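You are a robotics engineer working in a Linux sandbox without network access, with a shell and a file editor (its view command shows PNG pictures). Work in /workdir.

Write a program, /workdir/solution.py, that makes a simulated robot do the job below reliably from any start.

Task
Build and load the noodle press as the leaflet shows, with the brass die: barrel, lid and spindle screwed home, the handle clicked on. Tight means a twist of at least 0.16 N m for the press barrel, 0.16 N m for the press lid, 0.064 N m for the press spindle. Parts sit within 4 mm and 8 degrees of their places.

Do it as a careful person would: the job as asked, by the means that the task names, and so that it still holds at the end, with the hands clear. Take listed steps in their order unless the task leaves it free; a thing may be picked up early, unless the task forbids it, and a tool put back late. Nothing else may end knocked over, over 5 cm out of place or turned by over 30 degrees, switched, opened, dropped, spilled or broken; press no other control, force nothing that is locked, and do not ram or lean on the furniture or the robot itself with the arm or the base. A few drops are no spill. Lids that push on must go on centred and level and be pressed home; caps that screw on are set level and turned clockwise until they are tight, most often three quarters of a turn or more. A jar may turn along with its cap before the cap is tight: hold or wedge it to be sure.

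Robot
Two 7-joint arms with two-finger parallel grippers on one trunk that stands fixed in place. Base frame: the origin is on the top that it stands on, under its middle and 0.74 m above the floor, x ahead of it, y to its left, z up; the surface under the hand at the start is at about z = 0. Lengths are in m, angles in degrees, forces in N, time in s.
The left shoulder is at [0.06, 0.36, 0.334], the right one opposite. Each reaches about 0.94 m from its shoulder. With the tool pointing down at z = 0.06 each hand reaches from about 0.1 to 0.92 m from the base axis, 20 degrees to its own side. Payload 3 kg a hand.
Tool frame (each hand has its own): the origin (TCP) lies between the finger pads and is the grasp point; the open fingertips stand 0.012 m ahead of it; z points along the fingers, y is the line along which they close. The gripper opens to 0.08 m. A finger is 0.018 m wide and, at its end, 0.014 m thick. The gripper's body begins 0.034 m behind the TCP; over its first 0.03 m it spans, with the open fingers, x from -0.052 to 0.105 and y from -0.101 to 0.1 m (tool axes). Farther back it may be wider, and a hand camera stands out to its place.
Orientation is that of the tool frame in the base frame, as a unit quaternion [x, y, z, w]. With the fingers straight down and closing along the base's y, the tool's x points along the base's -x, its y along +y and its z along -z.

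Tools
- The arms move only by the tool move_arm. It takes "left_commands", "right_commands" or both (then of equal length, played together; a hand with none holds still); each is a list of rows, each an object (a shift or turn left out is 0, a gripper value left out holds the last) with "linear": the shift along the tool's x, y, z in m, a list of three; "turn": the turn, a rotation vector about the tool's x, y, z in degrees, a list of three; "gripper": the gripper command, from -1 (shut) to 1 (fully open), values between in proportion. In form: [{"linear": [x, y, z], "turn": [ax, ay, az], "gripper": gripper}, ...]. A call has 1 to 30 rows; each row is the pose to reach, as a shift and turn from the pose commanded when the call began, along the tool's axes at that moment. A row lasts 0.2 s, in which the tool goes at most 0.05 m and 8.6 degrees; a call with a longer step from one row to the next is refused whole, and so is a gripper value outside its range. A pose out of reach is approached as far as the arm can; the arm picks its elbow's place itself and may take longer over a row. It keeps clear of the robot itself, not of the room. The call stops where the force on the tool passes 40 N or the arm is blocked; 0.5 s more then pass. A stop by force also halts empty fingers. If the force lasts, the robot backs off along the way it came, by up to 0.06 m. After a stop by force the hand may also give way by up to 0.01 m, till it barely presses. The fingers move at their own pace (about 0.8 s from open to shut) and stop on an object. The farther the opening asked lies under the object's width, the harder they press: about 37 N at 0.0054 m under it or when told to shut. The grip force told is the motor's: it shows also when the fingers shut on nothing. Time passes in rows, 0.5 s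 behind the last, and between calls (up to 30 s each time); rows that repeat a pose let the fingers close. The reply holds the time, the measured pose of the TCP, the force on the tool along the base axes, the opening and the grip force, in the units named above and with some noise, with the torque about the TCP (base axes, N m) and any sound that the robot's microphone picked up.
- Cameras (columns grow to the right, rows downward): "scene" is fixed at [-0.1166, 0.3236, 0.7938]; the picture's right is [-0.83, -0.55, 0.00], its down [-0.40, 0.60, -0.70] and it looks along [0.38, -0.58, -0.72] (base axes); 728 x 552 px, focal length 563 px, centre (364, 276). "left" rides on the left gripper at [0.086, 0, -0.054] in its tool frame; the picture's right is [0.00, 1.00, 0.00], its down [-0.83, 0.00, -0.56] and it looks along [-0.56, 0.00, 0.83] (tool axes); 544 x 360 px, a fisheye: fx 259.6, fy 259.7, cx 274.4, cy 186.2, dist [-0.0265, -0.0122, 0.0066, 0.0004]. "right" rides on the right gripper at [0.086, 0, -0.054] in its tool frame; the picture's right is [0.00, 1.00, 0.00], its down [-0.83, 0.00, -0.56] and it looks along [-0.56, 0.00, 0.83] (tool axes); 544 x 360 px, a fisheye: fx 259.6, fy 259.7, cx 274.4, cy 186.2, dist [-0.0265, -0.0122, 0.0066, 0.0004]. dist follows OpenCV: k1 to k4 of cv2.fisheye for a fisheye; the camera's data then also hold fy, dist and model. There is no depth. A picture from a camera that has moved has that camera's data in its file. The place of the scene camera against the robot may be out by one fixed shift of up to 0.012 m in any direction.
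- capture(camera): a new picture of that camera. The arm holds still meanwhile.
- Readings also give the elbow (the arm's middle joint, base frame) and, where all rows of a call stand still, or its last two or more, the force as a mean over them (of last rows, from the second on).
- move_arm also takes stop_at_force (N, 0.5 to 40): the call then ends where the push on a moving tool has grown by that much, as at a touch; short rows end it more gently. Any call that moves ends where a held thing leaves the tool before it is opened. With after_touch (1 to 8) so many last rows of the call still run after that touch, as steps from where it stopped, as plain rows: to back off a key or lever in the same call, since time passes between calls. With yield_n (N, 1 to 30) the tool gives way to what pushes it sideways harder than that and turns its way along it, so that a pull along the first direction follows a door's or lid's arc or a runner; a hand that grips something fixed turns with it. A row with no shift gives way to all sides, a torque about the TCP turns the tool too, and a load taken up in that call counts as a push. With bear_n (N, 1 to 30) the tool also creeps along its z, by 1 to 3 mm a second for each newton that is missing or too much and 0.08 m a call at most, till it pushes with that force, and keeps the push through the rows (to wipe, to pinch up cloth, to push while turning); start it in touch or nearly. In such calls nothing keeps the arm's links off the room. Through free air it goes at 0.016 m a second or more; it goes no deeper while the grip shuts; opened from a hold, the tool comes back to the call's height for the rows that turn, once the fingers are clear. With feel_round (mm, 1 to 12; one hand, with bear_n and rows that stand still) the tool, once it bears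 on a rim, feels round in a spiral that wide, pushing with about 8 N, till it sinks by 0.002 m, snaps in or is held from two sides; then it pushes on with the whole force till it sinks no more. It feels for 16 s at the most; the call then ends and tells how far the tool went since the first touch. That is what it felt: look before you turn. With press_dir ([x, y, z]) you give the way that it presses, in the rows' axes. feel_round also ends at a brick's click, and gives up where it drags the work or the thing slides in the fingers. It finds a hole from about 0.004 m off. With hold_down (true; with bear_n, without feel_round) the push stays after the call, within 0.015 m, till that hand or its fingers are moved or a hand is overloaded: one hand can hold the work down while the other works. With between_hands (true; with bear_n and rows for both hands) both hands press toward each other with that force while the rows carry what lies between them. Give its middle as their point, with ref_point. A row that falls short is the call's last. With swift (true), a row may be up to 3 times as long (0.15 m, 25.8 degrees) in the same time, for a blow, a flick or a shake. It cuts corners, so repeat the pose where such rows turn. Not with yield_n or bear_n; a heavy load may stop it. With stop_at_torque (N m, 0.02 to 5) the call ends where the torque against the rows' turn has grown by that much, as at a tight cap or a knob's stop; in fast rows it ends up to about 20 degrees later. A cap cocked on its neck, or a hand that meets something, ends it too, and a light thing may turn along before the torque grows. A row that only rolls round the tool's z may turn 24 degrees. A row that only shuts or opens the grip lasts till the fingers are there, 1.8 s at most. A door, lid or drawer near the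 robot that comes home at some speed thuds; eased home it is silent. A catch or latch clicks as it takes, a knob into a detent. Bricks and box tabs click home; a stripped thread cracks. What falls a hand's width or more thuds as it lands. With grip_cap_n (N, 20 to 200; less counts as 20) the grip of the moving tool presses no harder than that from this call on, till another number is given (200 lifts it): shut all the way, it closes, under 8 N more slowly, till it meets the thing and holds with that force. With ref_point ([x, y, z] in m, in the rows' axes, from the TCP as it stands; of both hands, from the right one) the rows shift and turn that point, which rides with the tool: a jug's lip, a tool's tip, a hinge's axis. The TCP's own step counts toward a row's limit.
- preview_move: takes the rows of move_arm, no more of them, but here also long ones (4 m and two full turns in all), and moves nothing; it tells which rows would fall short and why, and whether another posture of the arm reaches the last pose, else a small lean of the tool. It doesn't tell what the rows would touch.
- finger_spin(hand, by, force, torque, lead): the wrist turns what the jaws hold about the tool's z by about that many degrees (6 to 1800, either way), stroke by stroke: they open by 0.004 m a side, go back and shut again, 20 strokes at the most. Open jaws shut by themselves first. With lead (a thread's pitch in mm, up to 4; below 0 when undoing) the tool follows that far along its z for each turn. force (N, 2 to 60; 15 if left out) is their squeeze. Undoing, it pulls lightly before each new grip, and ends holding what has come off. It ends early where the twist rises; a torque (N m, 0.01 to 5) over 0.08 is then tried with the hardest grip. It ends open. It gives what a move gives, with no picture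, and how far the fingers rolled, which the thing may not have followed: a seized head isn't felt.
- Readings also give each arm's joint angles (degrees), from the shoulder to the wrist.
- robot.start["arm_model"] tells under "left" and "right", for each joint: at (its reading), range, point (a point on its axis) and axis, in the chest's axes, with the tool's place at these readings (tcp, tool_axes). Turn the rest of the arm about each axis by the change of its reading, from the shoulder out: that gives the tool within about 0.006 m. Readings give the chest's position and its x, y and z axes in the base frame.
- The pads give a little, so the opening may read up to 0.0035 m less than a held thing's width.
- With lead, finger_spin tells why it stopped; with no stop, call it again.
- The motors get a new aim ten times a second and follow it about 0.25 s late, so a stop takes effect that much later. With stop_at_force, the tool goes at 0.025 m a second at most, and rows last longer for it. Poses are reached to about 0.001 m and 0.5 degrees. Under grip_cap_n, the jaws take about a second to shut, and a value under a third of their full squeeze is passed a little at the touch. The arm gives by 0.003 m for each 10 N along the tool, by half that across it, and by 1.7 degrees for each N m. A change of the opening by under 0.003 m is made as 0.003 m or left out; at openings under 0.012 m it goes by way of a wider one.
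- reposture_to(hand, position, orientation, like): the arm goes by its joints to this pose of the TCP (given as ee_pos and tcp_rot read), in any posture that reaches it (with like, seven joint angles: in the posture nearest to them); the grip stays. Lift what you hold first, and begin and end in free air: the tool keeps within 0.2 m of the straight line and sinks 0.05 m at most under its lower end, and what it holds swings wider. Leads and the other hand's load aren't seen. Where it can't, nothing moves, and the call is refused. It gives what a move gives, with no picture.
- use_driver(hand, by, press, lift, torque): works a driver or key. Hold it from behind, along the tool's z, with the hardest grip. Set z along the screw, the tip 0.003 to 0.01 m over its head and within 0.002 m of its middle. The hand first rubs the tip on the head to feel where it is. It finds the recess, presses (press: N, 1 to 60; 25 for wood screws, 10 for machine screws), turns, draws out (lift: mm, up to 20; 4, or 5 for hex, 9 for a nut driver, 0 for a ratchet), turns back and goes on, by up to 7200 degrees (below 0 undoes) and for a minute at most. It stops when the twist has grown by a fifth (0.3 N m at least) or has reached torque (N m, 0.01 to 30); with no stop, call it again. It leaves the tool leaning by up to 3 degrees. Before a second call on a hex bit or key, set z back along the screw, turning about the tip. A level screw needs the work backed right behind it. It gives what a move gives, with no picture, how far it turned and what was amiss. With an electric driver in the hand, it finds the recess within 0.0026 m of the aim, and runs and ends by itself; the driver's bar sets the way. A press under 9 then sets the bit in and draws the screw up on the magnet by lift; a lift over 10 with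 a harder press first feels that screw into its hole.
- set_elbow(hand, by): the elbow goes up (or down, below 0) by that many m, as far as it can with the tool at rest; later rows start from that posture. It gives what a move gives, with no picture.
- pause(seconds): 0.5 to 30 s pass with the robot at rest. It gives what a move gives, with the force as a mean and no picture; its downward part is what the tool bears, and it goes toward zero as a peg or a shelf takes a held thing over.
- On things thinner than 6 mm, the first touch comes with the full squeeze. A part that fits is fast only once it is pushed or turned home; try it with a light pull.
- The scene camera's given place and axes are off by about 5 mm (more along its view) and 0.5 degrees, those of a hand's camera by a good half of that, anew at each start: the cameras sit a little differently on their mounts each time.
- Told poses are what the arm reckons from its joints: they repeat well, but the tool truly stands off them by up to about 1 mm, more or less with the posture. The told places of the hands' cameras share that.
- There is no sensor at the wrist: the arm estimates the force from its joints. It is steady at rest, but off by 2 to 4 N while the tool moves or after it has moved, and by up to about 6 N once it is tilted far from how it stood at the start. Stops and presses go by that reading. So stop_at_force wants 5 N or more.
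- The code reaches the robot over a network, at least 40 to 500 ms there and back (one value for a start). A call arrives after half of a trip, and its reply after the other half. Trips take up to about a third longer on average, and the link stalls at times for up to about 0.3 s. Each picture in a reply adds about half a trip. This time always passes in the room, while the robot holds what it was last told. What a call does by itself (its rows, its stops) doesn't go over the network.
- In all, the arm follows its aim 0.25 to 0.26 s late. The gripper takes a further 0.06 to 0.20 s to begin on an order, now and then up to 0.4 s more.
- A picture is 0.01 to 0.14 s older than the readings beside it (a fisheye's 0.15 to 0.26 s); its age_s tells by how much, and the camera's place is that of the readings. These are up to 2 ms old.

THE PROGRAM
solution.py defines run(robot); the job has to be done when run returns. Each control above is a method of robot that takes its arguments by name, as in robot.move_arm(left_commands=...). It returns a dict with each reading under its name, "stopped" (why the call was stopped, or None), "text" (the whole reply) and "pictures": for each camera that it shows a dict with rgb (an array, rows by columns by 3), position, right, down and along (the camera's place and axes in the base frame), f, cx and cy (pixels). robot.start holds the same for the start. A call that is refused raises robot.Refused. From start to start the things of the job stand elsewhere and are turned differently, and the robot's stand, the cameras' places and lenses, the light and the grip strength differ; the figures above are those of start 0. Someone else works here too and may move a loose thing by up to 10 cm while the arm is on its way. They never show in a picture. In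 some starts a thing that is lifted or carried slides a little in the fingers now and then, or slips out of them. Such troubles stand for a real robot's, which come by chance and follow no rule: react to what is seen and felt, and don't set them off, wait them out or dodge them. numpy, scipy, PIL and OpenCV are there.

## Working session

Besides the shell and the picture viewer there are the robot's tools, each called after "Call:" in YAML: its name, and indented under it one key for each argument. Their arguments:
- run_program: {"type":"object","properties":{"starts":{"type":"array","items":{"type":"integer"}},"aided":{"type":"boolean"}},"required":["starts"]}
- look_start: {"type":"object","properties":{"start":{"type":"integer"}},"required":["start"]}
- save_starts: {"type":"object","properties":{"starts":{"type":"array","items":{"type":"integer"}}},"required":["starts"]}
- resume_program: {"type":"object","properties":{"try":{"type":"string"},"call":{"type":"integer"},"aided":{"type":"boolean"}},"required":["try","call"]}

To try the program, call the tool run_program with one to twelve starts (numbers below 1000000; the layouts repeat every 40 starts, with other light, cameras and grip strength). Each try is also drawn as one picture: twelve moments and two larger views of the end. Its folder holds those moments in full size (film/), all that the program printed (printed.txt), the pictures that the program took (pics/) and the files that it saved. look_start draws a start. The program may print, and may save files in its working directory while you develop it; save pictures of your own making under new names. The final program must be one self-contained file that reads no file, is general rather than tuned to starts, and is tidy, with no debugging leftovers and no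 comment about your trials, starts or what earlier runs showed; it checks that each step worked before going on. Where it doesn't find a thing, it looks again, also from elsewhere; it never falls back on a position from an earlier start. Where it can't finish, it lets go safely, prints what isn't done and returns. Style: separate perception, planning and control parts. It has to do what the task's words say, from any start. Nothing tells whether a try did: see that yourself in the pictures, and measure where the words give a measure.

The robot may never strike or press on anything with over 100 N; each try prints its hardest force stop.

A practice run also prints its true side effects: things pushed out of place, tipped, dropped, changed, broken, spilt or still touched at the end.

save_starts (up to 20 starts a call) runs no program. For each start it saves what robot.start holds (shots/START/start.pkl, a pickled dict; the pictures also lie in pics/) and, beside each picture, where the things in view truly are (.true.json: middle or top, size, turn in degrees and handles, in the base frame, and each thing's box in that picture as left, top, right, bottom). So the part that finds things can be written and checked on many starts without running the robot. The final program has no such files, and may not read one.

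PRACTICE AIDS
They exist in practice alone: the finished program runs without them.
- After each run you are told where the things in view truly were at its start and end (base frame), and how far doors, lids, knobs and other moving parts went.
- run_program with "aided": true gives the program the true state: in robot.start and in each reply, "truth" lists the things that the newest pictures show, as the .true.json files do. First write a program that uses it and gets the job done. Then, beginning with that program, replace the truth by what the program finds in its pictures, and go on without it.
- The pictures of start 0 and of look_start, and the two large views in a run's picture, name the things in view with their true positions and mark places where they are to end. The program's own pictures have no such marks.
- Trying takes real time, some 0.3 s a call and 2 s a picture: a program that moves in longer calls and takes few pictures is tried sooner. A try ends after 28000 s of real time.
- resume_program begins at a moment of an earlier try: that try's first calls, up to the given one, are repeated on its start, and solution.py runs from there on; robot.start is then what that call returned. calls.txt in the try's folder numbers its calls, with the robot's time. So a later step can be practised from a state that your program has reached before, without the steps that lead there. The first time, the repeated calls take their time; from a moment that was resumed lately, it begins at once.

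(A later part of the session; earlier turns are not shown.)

View /workdir/v/m0.png

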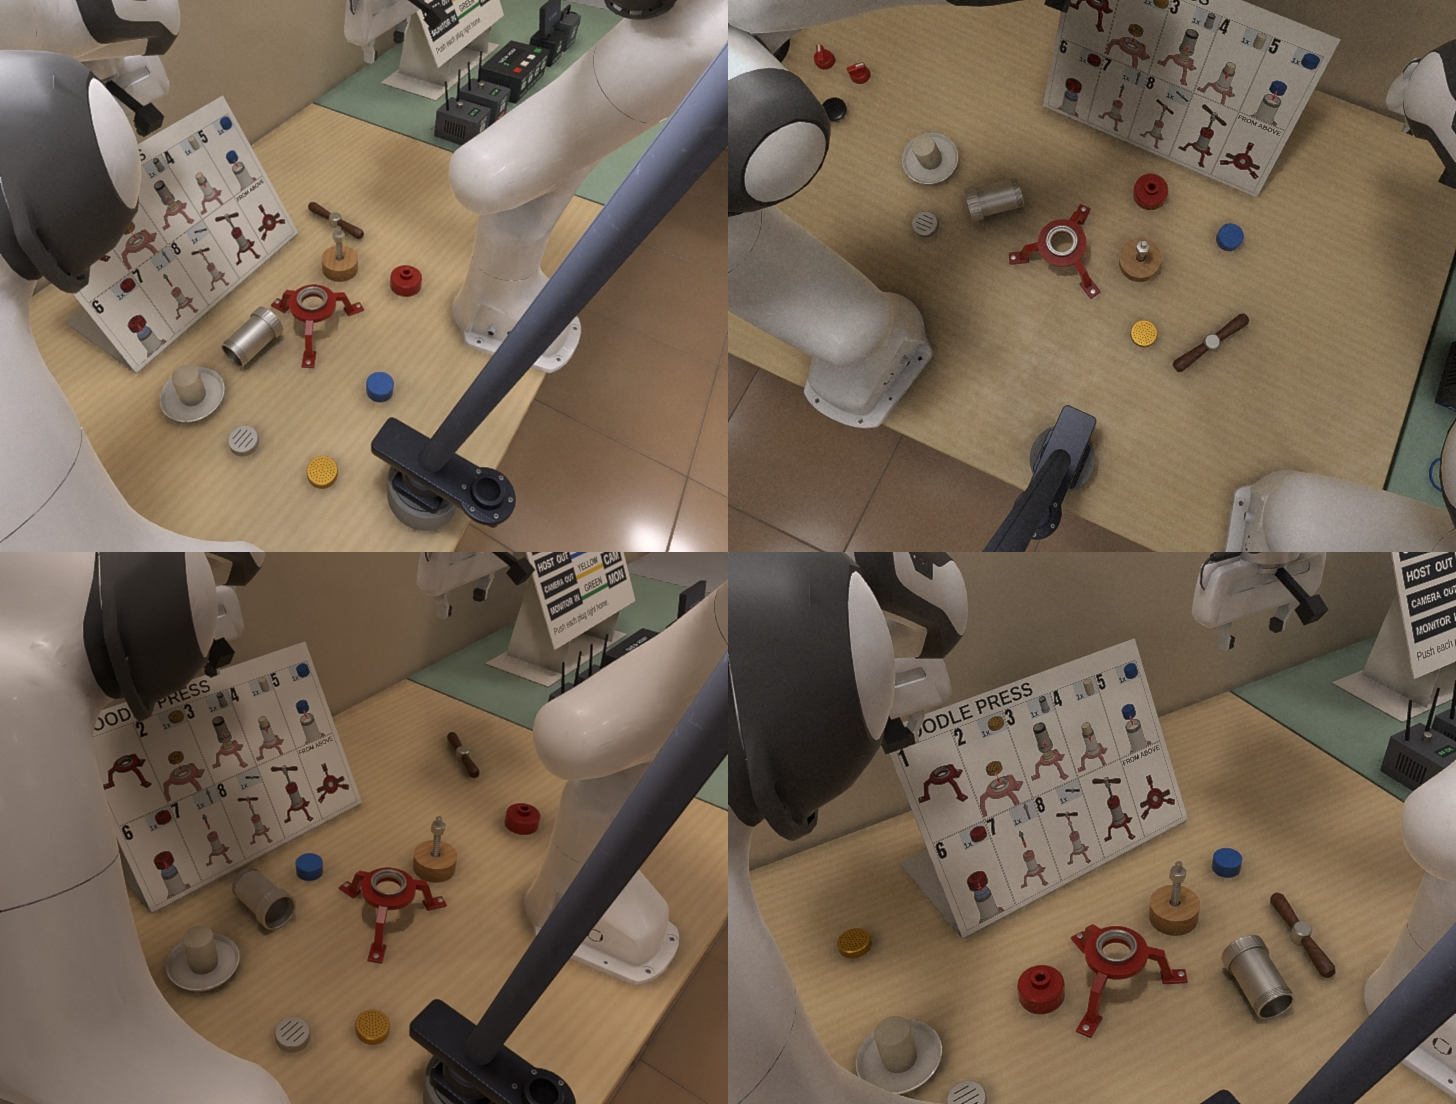

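View /workdir/v/m1.png

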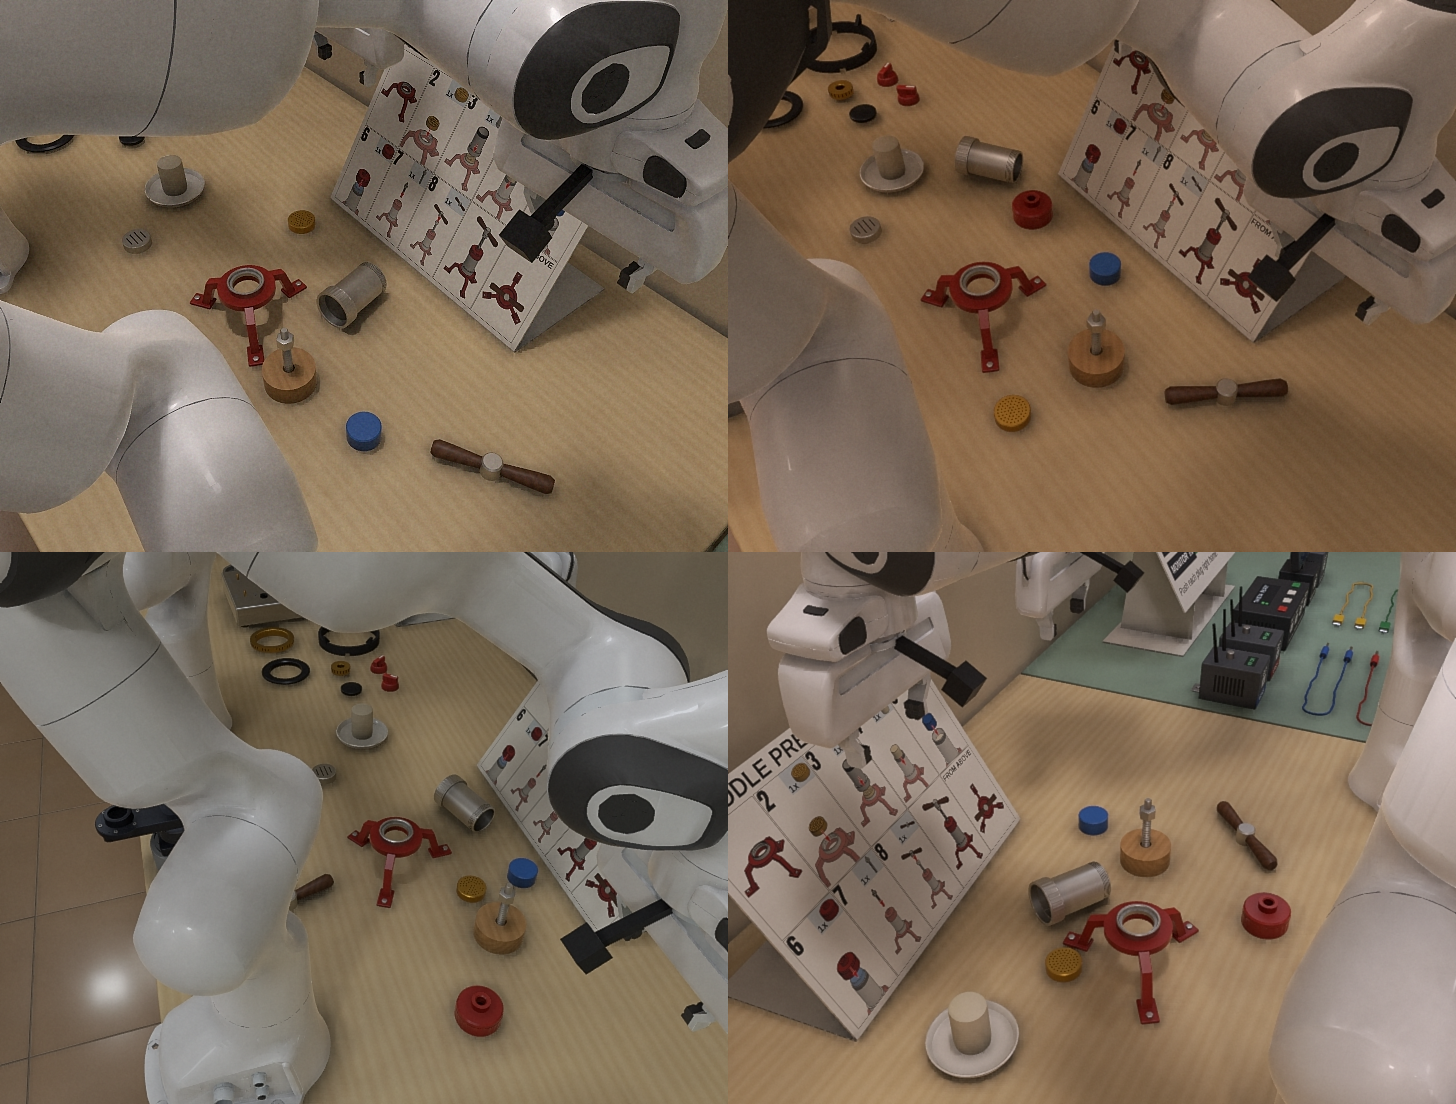

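```bash
cd /workdir; mkdir -p dev; cat > dev/base0.py <<'EOF'
import numpy as np, cv2, pickle, json
from scipy.spatial.transform import Rotation as Rot

DOWN = np.diag([-1.0, 1.0, -1.0])
def rz(a): return Rot.from_euler('z', a, degrees=True).as_matrix()
def ry(a): return Rot.from_euler('y', a, degrees=True).as_matrix()
def rx(a): return Rot.from_euler('x', a, degrees=True).as_matrix()
CAM_P = np.array([0.086,0,-0.054]); CAM_A=np.array([-0.563,0,0.8265])
class R:
    def __init__(s, robot):
        s.r = robot; s.last = robot.start; s.n=0
    def pose(s, h):
        return np.array(s.last[h+'_ee_pos']), Rot.from_quat(s.last[h+'_tcp_rot']).as_matrix()
    def show(s,h,tag=''):
        l=s.last
        print(tag,h,'t',l['time_s'],l[h+'_ee_pos'],np.round(Rot.from_matrix(s.pose(h)[1]@DOWN).as_euler('zyx',degrees=True),1),'F',l[h+'_force'],'M',l[h+'_moment'],'gap',l[h+'_finger_gap'],l[h+'_finger_force'],'q',l[h+'_joint angles'],'STOP',l['stopped'])
    def go(s, h, p=None, Rm=None, g=None, step=0.045, ang=8.0, **kw):
        p0,R0=s.pose(h)
        p=p0 if p is None else np.array(p,float); Rm=R0 if Rm is None else Rm
        rv=Rot.from_matrix(R0.T@Rm).as_rotvec()
        n=max(1,int(np.ceil(max(np.linalg.norm(p-p0)/step,np.degrees(np.linalg.norm(rv))/ang))))
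        if n>30:
            s.go(h,p0+(p-p0)*0.5,R0@Rot.from_rotvec(rv*0.5).as_matrix(),g,step,ang,**kw)
            if s.last['stopped']: return s.last
            return s.go(h,p,Rm,g,step,ang,**kw)
        rows=[]
        for i in range(1,n+1):
            row={'linear':(R0.T@(p-p0)*i/n).tolist(),'turn':(np.degrees(rv)*i/n).tolist()}
            if g is not None: row['gripper']=g
            rows.append(row)
        s.last=s.r.move_arm(**{h+'_commands':rows},**kw)
        s.show(h)
        return s.last
    def cap(s,c,name=None):
        r=s.r.capture(camera=c)
        pic=r['pictures'][c]
        if name:
            cv2.imwrite(name+'.png',pic['rgb'][:,:,::-1])
            pickle.dump(r,open(name+'.pkl','wb'))
        return r
    def look(s,h,target,dist,Rm,name):
        campos=np.array(target)-Rm@CAM_A*dist
        s.go(h,campos-Rm@CAM_P,Rm)
        return s.cap(h,name)
EOF
cat dev/base0.py > solution.py; cat >> solution.py <<'EOF'
def run(robot):
    import os
    print(os.getcwd(), dir(robot))
    r=R(robot)
    print(robot.start.get('truth'))
    r.go('left',[0.45,-0.124,0.36],DOWN)
    print(r.last['text'], r.last.keys(), r.last['pictures'].keys())
    x=r.cap('left','l0'); print(x['text'],x.keys())
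    # leaflet
    for i,(y,z) in enumerate([(0.0,0.19),(-0.124,0.19),(-0.25,0.19),(-0.25,0.08),(-0.124,0.08),(0.0,0.08)]):
        r.look('left',[0.58 if z>0.1 else 0.52,y,z],0.22 if z>0.1 else 0.24,ry(-10)@DOWN,f'leaf{i}')
    r.go('left',[0.35,-0.124,0.30],DOWN)
    Rm=ry(20)@DOWN
    for n,t,d in [('barrel',[0.367,-0.062,0.027],0.22),('stand',[0.31,-0.16,0.04],0.23),('dough',[0.38,0.066,0.034],0.22),('die',[0.134,0.054,0.007],0.2)]:
        r.look('left',t,d,Rm if n!='die' else DOWN,n)
    r.go('left',[0.3,0.3,0.35],DOWN)
    for n,t,d in [('spindle',[0.353,-0.299,0.06],0.22),('handle',[0.439,-0.402,0.012],0.2),('lid',[0.225,-0.331,0.019],0.2),('piston',[0.14,-0.108,0.012],0.2)]:
        r.go('right',[t[0],t[1],0.2],DOWN)
        r.look('right',t,d,DOWN,n)
        r.go('right',[t[0],t[1],0.2],DOWN)
    r.cap('scene','scene')
EOF
```

```text
(no output)
```

Call:
run_program:
  starts: [0]
  aided: true

```text
start 0: the program ran to its end; ended at 43 s after 41 calls; force stops 0; side effects: none; picture: runs/002_start0/film.png
truly, at the start (base frame, m): brass vermicelli die middle [0.134, 0.054, 0.007], turned -128.0 degrees; rice dough roll middle [0.38, 0.066, 0.034], turned 111.0 degrees; press piston middle [0.14, -0.108, 0.012], turned 167.0 degrees; press barrel middle [0.367, -0.062, 0.027], turned 86.0 degrees; press lid middle [0.225, -0.331, 0.019], turned 156.0 degrees; press spindle middle [0.353, -0.299, 0.056], turned -58.0 degrees; press handle middle [0.439, -0.402, 0.012], turned 172.0 degrees; leaflet middle [0.583, -0.124, 0.133], turned -91.0 degrees; dough saucer middle [0.38, 0.066, 0.007], turned 111.0 degrees; spindle block middle [0.353, -0.299, 0.015], turned 122.0 degrees
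truly, at the end (base frame, m): brass vermicelli die middle [0.134, 0.054, 0.007], turned -128.0 degrees; rice dough roll middle [0.38, 0.066, 0.034], turned 111.0 degrees; press piston middle [0.14, -0.108, 0.012], turned 167.0 degrees; press barrel middle [0.367, -0.062, 0.027], turned 86.0 degrees; press lid middle [0.225, -0.331, 0.019], turned 156.0 degrees; press spindle middle [0.353, -0.299, 0.056], turned -58.0 degrees; press handle middle [0.439, -0.402, 0.012], turned 172.0 degrees; spindle block middle [0.353, -0.299, 0.015], turned 122.0 degrees; inner cap middle [0.39, 0.335, 0.007], turned -90.0 degrees; brass inner crown middle [0.39, 0.415, 0.01], turned -90.0 degrees; leaflet middle [0.583, -0.124, 0.133], turned -91.0 degrees; ring cap middle [0.275, 0.45, 0.005], turned -90.0 degrees; gas knob middle [0.475, 0.33, 0.014], turned -135.0 degrees; steel ribbon die middle [0.26, 0.08, 0.007], turned -90.0 degrees; dough saucer middle [0.38, 0.066, 0.007], turned 111.0 degrees; wok ring middle [0.45, 0.55, 0.019], turned -65.0 degrees
2] M [-0.06, -0.31, 0.05] gap 0.0799 0.0 q [25.9, 5.5, 11.8, 137.0, 13.9, 54.3, 27.9] STOP None
 left t 23.0 [0.1073, 0.0545, 0.1182] [ 0.  -0.3  0.2] F [2.1, -1.3, -1.2] M [0.09, 0.06, -0.02] gap 0.0799 0.0 q [47.9, -14.4, 41.3, 171.4, 25.5, 21.6, 64.3] STOP None
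 left t 26.4 [0.3015, 0.2991, 0.3488] [-0.2  0.3 -0.3] F [-0.8, -0.6, -0.6] M [-0.12, -0.27, -0.16] gap 0.0799 0.1 q [-30.4, -71.8, 33.3, 160.6, 31.7, 88.7, -20.1] STOP None
 right t 28.5 [0.3524, -0.2987, 0.2] [ 0.   0.1 -0.1] F [0.3, -0.3, 0.1] M [0.15, -0.05, 0.1] gap 0.0799 0.0 q [-3.6, -34.2, 19.4, 171.7, 16.0, 42.1, 0.7] STOP None
 right t 30.1 [0.3153, -0.2995, 0.1876] [-0.  -0.1 -0.1] F [-0.1, -0.6, -0.2] M [0.11, -0.05, -0.03] gap 0.0799 0.0 q [-34.6, -66.8, 64.1, 173.8, 61.9, 69.5, -28.6] STOP None
 right t 31.6 [0.3533, -0.2989, 0.2004] [ 0.   0.1 -0. ] F [0.3, -0.8, 0.6] M [0.0, 0.05, -0.08] gap 0.0799 0.0 q [-43.8, -61.7, 65.3, 166.8, 59.8, 67.9, -30.9] STOP None
 right t 33.0 [0.4388, -0.4017, 0.1992] [ 0.2 -0.1  0.3] F [-0.6, -0.5, -1.0] M [0.0, -0.02, 0.0] gap 0.0799 0.0 q [-75.3, -45.4, 73.1, 153.9, 54.3, 57.5, -45.6] STOP None
 right t 34.2 [0.4122, -0.4018, 0.1236] [-0.3  0.2 -0.2] F [-0.6, -0.7, 0.5] M [0.16, -0.08, 0.11] gap 0.0799 0.1 q [-81.9, -39.4, 88.2, 158.8, 64.5, 44.5, -50.3] STOP None
 right t 35.8 [0.4386, -0.403, 0.2001] [ 0.2 -0.3  0.2] F [-0.3, 0.1, -0.4] M [0.02, 0.02, 0.04] gap 0.0799 0.1 q [-75.0, -45.1, 72.7, 154.1, 54.1, 57.1, -45.6] STOP None
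 right t 37.4 [0.32, -0.3624, 0.2007] [ 0.1 -0.3 -0.1] F [1.3, 0.0, -0.7] M [0.06, 0.18, -0.08] gap 0.0799 0.1 q [-46.6, -67.4, 60.0, 173.8, 58.1, 70.4, -41.1] STOP None
 right t 38.3 [0.3202, -0.3624, 0.2006] [ 0.1 -0.1  0. ] F [1.3, -0.1, -0.9] M [0.03, 0.15, -0.07] gap 0.0799 0.0 q [-46.7, -67.3, 60.0, 173.7, 58.0, 70.4, -41.1] STOP None
 right t 39.6 [0.3202, -0.3624, 0.2007] [ 0.1 -0.1  0. ] F [1.1, -0.1, -0.6] M [0.02, 0.14, -0.09] gap 0.0799 0.1 q [-46.7, -67.3, 60.0, 173.7, 58.0, 70.4, -41.1] STOP None
 right t 40.6 [0.3202, -0.3624, 0.2007] [ 0.1 -0.1  0. ] F [1.4, 0.0, -0.7] M [0.05, 0.17, -0.08] gap 0.0799 0.2 q [-46.7, -67.3, 60.0, 173.7, 58.0, 70.4, -41.1] STOP None
 right t 41.6 [0.3202, -0.3624, 0.2007] [ 0.1 -0.1  0. ] F [1.3, -0.1, -0.7] M [0.04, 0.16, -0.05] gap 0.0799 0.0 q [-46.7, -67.3, 60.0, 173.7, 58.0, 70.4, -41.1] STOP None
 right t 42.9 [0.3202, -0.3624, 0.2006] [ 0.1 -0.1  0. ] F [1.4, -0.2, -0.7] M [0.06, 0.15, -0.08] gap 0.0799 0.0 q [-46.7, -67.3, 60.0, 173.7, 58.0, 70.4, -41.1] STOP None
```

```bash
cd /workdir; ls runs/002_start0 runs/002_start0/pics; head -c 6000 runs/002_start0/printed.txt; cat runs/002_start0/calls.txt | head -20
```

```text
runs/002_start0:
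barrel.pkl
barrel.png
calls.txt
die.pkl
die.png
dough.pkl
dough.png
film
film.png
handle.pkl
handle.png
l0.pkl
l0.png
leaf0.pkl
leaf0.png
leaf1.pkl
leaf1.png
leaf2.pkl
leaf2.png
leaf3.pkl
leaf3.png
leaf4.pkl
leaf4.png
leaf5.pkl
leaf5.png
lid.pkl
lid.png
pics
piston.pkl
piston.png
printed.txt
scene.pkl
scene.png
solution.py
spindle.pkl
spindle.png
stand.pkl
stand.png

runs/002_start0/pics:
000_left.json
000_left.png
000_right.json
000_right.png
000_scene.json
000_scene.png
002_left.json
002_left.png
004_left.json
004_left.png
007_left.json
007_left.png
009_left.json
009_left.png
011_left.json
011_left.png
014_left.json
014_left.png
016_left.json
016_left.png
020_left.json
020_left.png
022_left.json
022_left.png
024_left.json
024_left.png
027_left.json
027_left.png
032_right.json
032_right.png
037_right.json
037_right.png
041_right.json
041_right.png
046_right.json
046_right.png
048_scene.json
048_scene.png
/workdir/runs/002_start0 ['Refused', '__class__', '__delattr__', '__dict__', '__dir__', '__doc__', '__eq__', '__firstlineno__', '__format__', '__ge__', '__getattr__', '__getattribute__', '__getstate__', '__gt__', '__hash__', '__init__', '__init_subclass__', '__le__', '__lt__', '__module__', '__ne__', '__new__', '__reduce__', '__reduce_ex__', '__repr__', '__setattr__', '__sizeof__', '__static_attributes__', '__str__', '__subclasshook__', '__weakref__', '_answer', '_n', 'start']
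[{'name': 'brass vermicelli die', 'centre': [0.134, 0.054, 0.007], 'size': [0.044, 0.044, 0.014], 'yaw': -128.0, 'tilt': 0, 'foot_top_z': [0.0, 0.014]}, {'name': 'rice dough roll', 'centre': [0.38, 0.066, 0.034], 'size': [0.041, 0.041, 0.06], 'yaw': 111.0, 'tilt': 0, 'foot_top_z': [0.004, 0.064]}, {'name': 'press piston', 'centre': [0.14, -0.108, 0.012], 'size': [0.044, 0.044, 0.024], 'yaw': 167.0, 'tilt': 0, 'foot_top_z': [0.0, 0.024]}, {'name': 'press barrel', 'centre': [0.367, -0.062, 0.027], 'size': [0.058, 0.058, 0.092], 'yaw': 86.0, 'tilt': 93, 'foot_top_z': [-0.004, 0.059]}, {'name': 'press lid', 'centre': [0.225, -0.331, 0.019], 'size': [0.058, 0.058, 0.037], 'yaw': 156.0, 'tilt': 0, 'foot_top_z': [0.0, 0.037]}, {'name': 'press spindle', 'centre': [0.353, -0.299, 0.056], 'size': [0.02, 0.023, 0.1], 'yaw': -58.0, 'tilt': 0, 'foot_top_z': [0.006, 0.106]}, {'name': 'press handle', 'centre': [0.439, -0.402, 0.012], 'size': [0.148, 0.026, 0.023], 'yaw': 172.0, 'tilt': 0, 'foot_top_z': [0.0, 0.023]}, {'name': 'leaflet', 'centre': [0.583, -0.124, 0.133], 'size': [0.42, 0.193, 0.265], 'yaw': -91.0, 'tilt': 0, 'foot_top_z': [0.0, 0.265]}, {'name': 'dough saucer', 'centre': [0.38, 0.066, 0.007], 'size': [0.1, 0.098, 0.013], 'yaw': 111.0, 'tilt': 0, 'foot_top_z': [0.0, 0.013]}, {'name': 'spindle block', 'centre': [0.353, -0.299, 0.015], 'size': [0.07, 0.07, 0.03], 'yaw': 122.0, 'tilt': 0, 'foot_top_z': [0.0, 0.03]}]
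 left t 1.4 [0.45, -0.1245, 0.36] [0.1 0.  0.1] F [0.8, 0.6, -1.6] M [-0.2, 0.08, -0.04] gap 0.0799 0.1 q [38.3, 12.2, 14.1, 98.9, -3.2, 69.3, 53.4] STOP None
time_s: 1.4
left_ee_pos: [0.45, -0.1245, 0.36]
left_tcp_rot: [-0.001, 1.0, 0.001, 0.0]
left_force: [0.8, 0.6, -1.6]
left_moment: [-0.2, 0.08, -0.04]
left_finger_gap: 0.0799
left_finger_force: 0.1
left_joint angles: [38.3, 12.2, 14.1, 98.9, -3.2, 69.3, 53.4]
left_elbow: [0.1612, 0.2539, 0.6263]
right_ee_pos: [0.3933, -0.5101, 0.3549]
right_tcp_rot: [0.0, 1.0, 0.0, 0.0]
right_force: [0.0, -0.1, -0.1]
right_moment: [0.01, 0.0, 0.01]
right_finger_gap: 0.0799
right_finger_force: 0.1
right_joint angles: [-23.2, -33.7, -1.0, 147.7, -0.6, 66.1, -23.8]
right_elbow: [-0.0389, -0.319, 0.6429]
left joints allow a turn about the tool's z of: [290.0, -60.0]
chest position: [0.0001, 0.0001, 0.334]
chest axes: [[1.0, 0.0, 0.0], [0.0, 1.0, 0.0], [0.0, 0.0, 1.0]] dict_keys(['stopped', 'text', 'time_s', 'left_ee_pos', 'left_tcp_rot', 'left_force', 'left_moment', 'left_finger_gap', 'left_finger_force', 'left_joint angles', 'left_elbow', 'right_ee_pos', 'right_tcp_rot', 'right_force', 'right_moment', 'right_finger_gap', 'right_finger_force', 'right_joint angles', 'right_elbow', "left joints allow a turn about the tool's z of", 'chest position', 'chest axes', 'truth', 'pictures']) dict_keys([])
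taken dict_keys(['stopped', 'text', 'taken', 'truth', 'pictures'])
 left t 3.4 [0.5208, 0.0007, 0.3092] [ -0.3 -10.1  -0.4] F [0.3, 0.3, 0.2] M [-0.16, -0.12, -0.08] gap 0.0799 0.0 q [31.0, 3.7, 8.4, 119.7, -8.9, 48.9, 44.5] STOP None
 left t 5.1 [0.5204, -0.1251, 0.3083] [-0.1 -9.8  0.3] F [0.0, 1.2, -0.2] M [-0.13, -0.17, -0.22] gap 0.0799 0.2 q [37.8, 19.2, 11.7, 98.4, -13.6, 57.3, 55.5] STOP None
 left t 6.9 [0.5214, -0.2497, 0.3097] [ 0.1 -9.8  0. ] F [0.7, -0.3, -1.5] M [-0.36, -0.07, 0.0] gap 0.0799 0.1 q [47.0, 39.9, 12.0, 65.5, -16.8, 70.4, 60.9] STOP None
 left t 8.8 [0.4473, -0.25, 0.2138] [  0.2 -10.4   0. ] F [0.5, 0.1, -0.3] M [0.07, -0.12, -0.14] gap 0.0799 0.0 q [49.9, 35.3, 11.8, 87.3, -19.6, 54.2, 70.4] STOP None
 left t 10.7 [0.4465, -0.1241, 0.2124] [  0.1 -10.1  -0.3] F [1.1, -0.7, -0.7] M [0.06, -0.23, 0.11] gap 0.0799 0.0 q [41.6, 17.8, 11.6, 115.5, -17.1, 41.9, 64.8] STOP None
 left t 12.4 [0.4471, 0.0002, 0.2152] [-0.1 -9.9 -0. ] F [1.4, -1.1, 1.0] M [-0.02, -0.12, -0.09] gap 0.0799 0.0 q [34.4, 3.5, 9.5, 135.3, -13.0, 34.8, 54.1] STOP None
 left t 14.5 [0.3496, -0.1245, 0.2991] [-0.   0.1  0.5] F [-0.6, -0.3, -0.9] M [-0.1, -0.24, 0.07] gap 0.0799 0.0 q [41.7, 5.1, 17.9, 117.4, -2.0, 58.1, 60.5] STOP None
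 left t 16.1 [0.3756, -0.0624, 0.1598] [-0.  20.  -0.5] F [1.7, 0.8, 0.5] M [-0.06, 0.13, 0.21] gap 0.0799 0.1 q [33.6, 17.7, 15.9, 121.7, 13.0, 54.8, 40.4] STOP None
 left t 18.1 [0.3158, -0.1608, 0.183] [ 0.1 19.7  0.3] F [-0.4, -1.6, -0.6] M [0.23, -0.04, -0.01] gap 0.0799 0.0 q [41.5, 22.5, 19.3, 111.6, 11.3, 57.8, 53.2] STOP None
 left t 20.5 [0.3883, 0.0667, 0.166] [-0.1 20.1 -0.3] F [-1.1, 0.3, 0.2] M [-0.06, -0.31, 0.05] gap 0.0799 0.0 q [25.9, 5.5, 11.8, 137.0, 13.9, 54.3, 27.9] STOP None
 left t 23.0 [0.1073, 0.0545, 0.1182] [ 0.  -0.3  0.2] F [2.1, -1.3, -1.2] M [0.09, 0.06, -0.02] gap 0.0799 0.0 q [47.9, -14.4, 41.3, 171.4, 25.5, 21.6, 64.3] STOP None
 left t 26.4 [0.3015, 0.2991, 0.3488] [-0.2  0.3 -0.3] F [-0.8, -0.6, -0.6] M [-0.12, -0.27, -0.16] gap 0.0799 0.1 q [-30.4, -71.8, 33.3, 160.6, 31.7, 88.7, -20.1] STOP None
 right t 28.5 [0.3524, -0.2987, 0.2] [ 0.   0.1 -0.1] F [0.3, -0.3, 0.1] M [0.15, -0.05, 0.1] gap 0.0799 0.0 q [-3.6, -34.2, 19.4, 171.7, 16.0, 42.1, 0.7] STOP None
 right t 30.1 [0.3153, -0.2995, 0.1876] [-0.  -0.1 -0.1] F [-0.1, -0.6, -0.2] M [0.11, -0.05, -0.03] gap 0.0799 0.0 q [-34.6, -66.8, 64.1, 173.8, 61.9, 69.5, -28.6] STOP None
 right t 31.6 [0.3533, -0.2989, 0.2004] [ 0.   0.1 -0. ] F [0.3, -0.8, 0.6] M [0.0, 0.05, -0.08] gap 0.0799 0.0 q [-43.8, -61.7, 65.3, 166.8, 59.8, 67.9, -30.9] STOP None
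 right t 33.0 [0.4388, -0.4017, 0.1992] [ 0.2 -0.1  0.3] F [-0.6, -0.5, -1.0] M [0.0, -0.02, 0.0] gap 0.0799 0.0 q [-75.3,1 1.4 s move_arm
2 1.7 s capture
3 3.4 s move_arm
4 3.6 s capture
5 5.1 s move_arm
6 5.4 s capture
7 6.9 s move_arm
8 7.2 s capture
9 8.8 s move_arm
10 9.1 s capture
11 10.7 s move_arm
12 10.9 s capture
13 12.4 s move_arm
14 12.7 s capture
15 14.5 s move_arm
16 16.1 s move_arm
17 16.4 s capture
18 18.1 s move_arm
19 18.4 s capture
20 20.5 s move_arm
```

View /workdir/runs/002_start0/film.png

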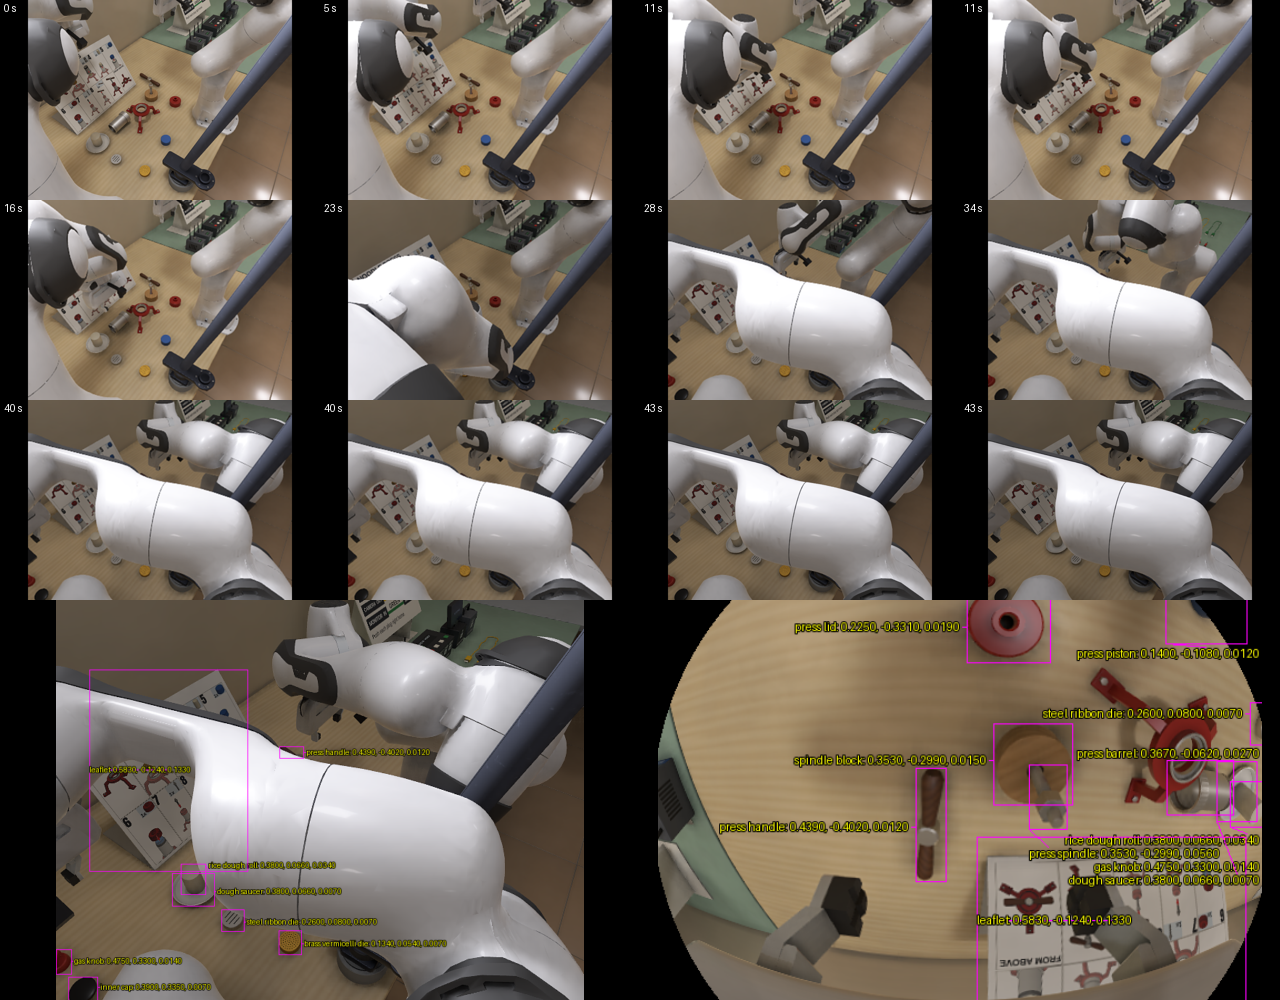

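```bash
cd /workdir; cat > dev/vt.py <<'EOF'
import cv2, numpy as np, pickle, json, glob
def proj(pic,P):
    P=np.asarray(P,float); d=P-np.asarray(pic['position'])
    x=d@np.asarray(pic['right']); y=d@np.asarray(pic['down']); z=d@np.asarray(pic['along'])
    if pic.get('model')=='fisheye':
        r=np.hypot(x,y)+1e-12; th=np.arctan2(r,z); k=pic['dist']; t2=th*th
        td=th*(1+t2*(k[0]+t2*(k[1]+t2*(k[2]+t2*k[3]))))
        return np.stack([pic['cx']+pic['f']*td*x/r,pic['cy']+pic['fy']*td*y/r],-1)
    return np.stack([pic['cx']+pic['f']*x/z,pic['cy']+pic['f']*y/z],-1)
def plane(pic,o,u,v,nu,nv,res):
    a=(np.arange(nu)-nu/2+.5)*res; b=(np.arange(nv)-nv/2+.5)*res
    P=np.asarray(o)+a[None,:,None]*np.asarray(u)+b[:,None,None]*np.asarray(v)
    q=proj(pic,P).astype(np.float32)
    return cv2.remap(pic['rgb'],q[...,0],q[...,1],cv2.INTER_CUBIC)
def load(path):
    if path.endswith('.pkl'):
        r=pickle.load(open(path,'rb')); return list(r['pictures'].values())[0]
    pic=json.load(open(path[:-4]+'.json')); pic['rgb']=cv2.imread(path)[:,:,::-1].copy()
    for k in ('position','right','down','along'): pic[k]=np.array(pic[k])
    return pic
def save(n,im): cv2.imwrite(n,np.ascontiguousarray(im[:,:,::-1]))
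def grid(ims,n):
    h=max(i.shape[0] for i in ims); w=max(i.shape[1] for i in ims)
    out=np.zeros((h*((len(ims)+n-1)//n),w*n,3),np.uint8)
    for k,i in enumerate(ims): out[k//n*h:k//n*h+i.shape[0],k%n*w:k%n*w+i.shape[1]]=i
    return out
EOF
python3 -c "
import sys; sys.path.insert(0,'dev')
from vt import *
d='runs/002_start0/'
ims=[cv2.resize(load(d+f'leaf{i}.pkl')['rgb'][::-1,::-1][60:330,90:460],None,fx=2,fy=2,interpolation=cv2.INTER_CUBIC) for i in [0,5,1,4,2,3]]
save('v/a.png',grid(ims,2))
ims=[cv2.resize(load(d+f'{n}.pkl')['rgb'][::-1,::-1][85:265,170:370],None,fx=3,fy=3,interpolation=cv2.INTER_CUBIC) for n in ['barrel','stand','dough','die','spindle','handle']]
save('v/b.png',grid(ims,3))
"
```

```text
(no output)
```

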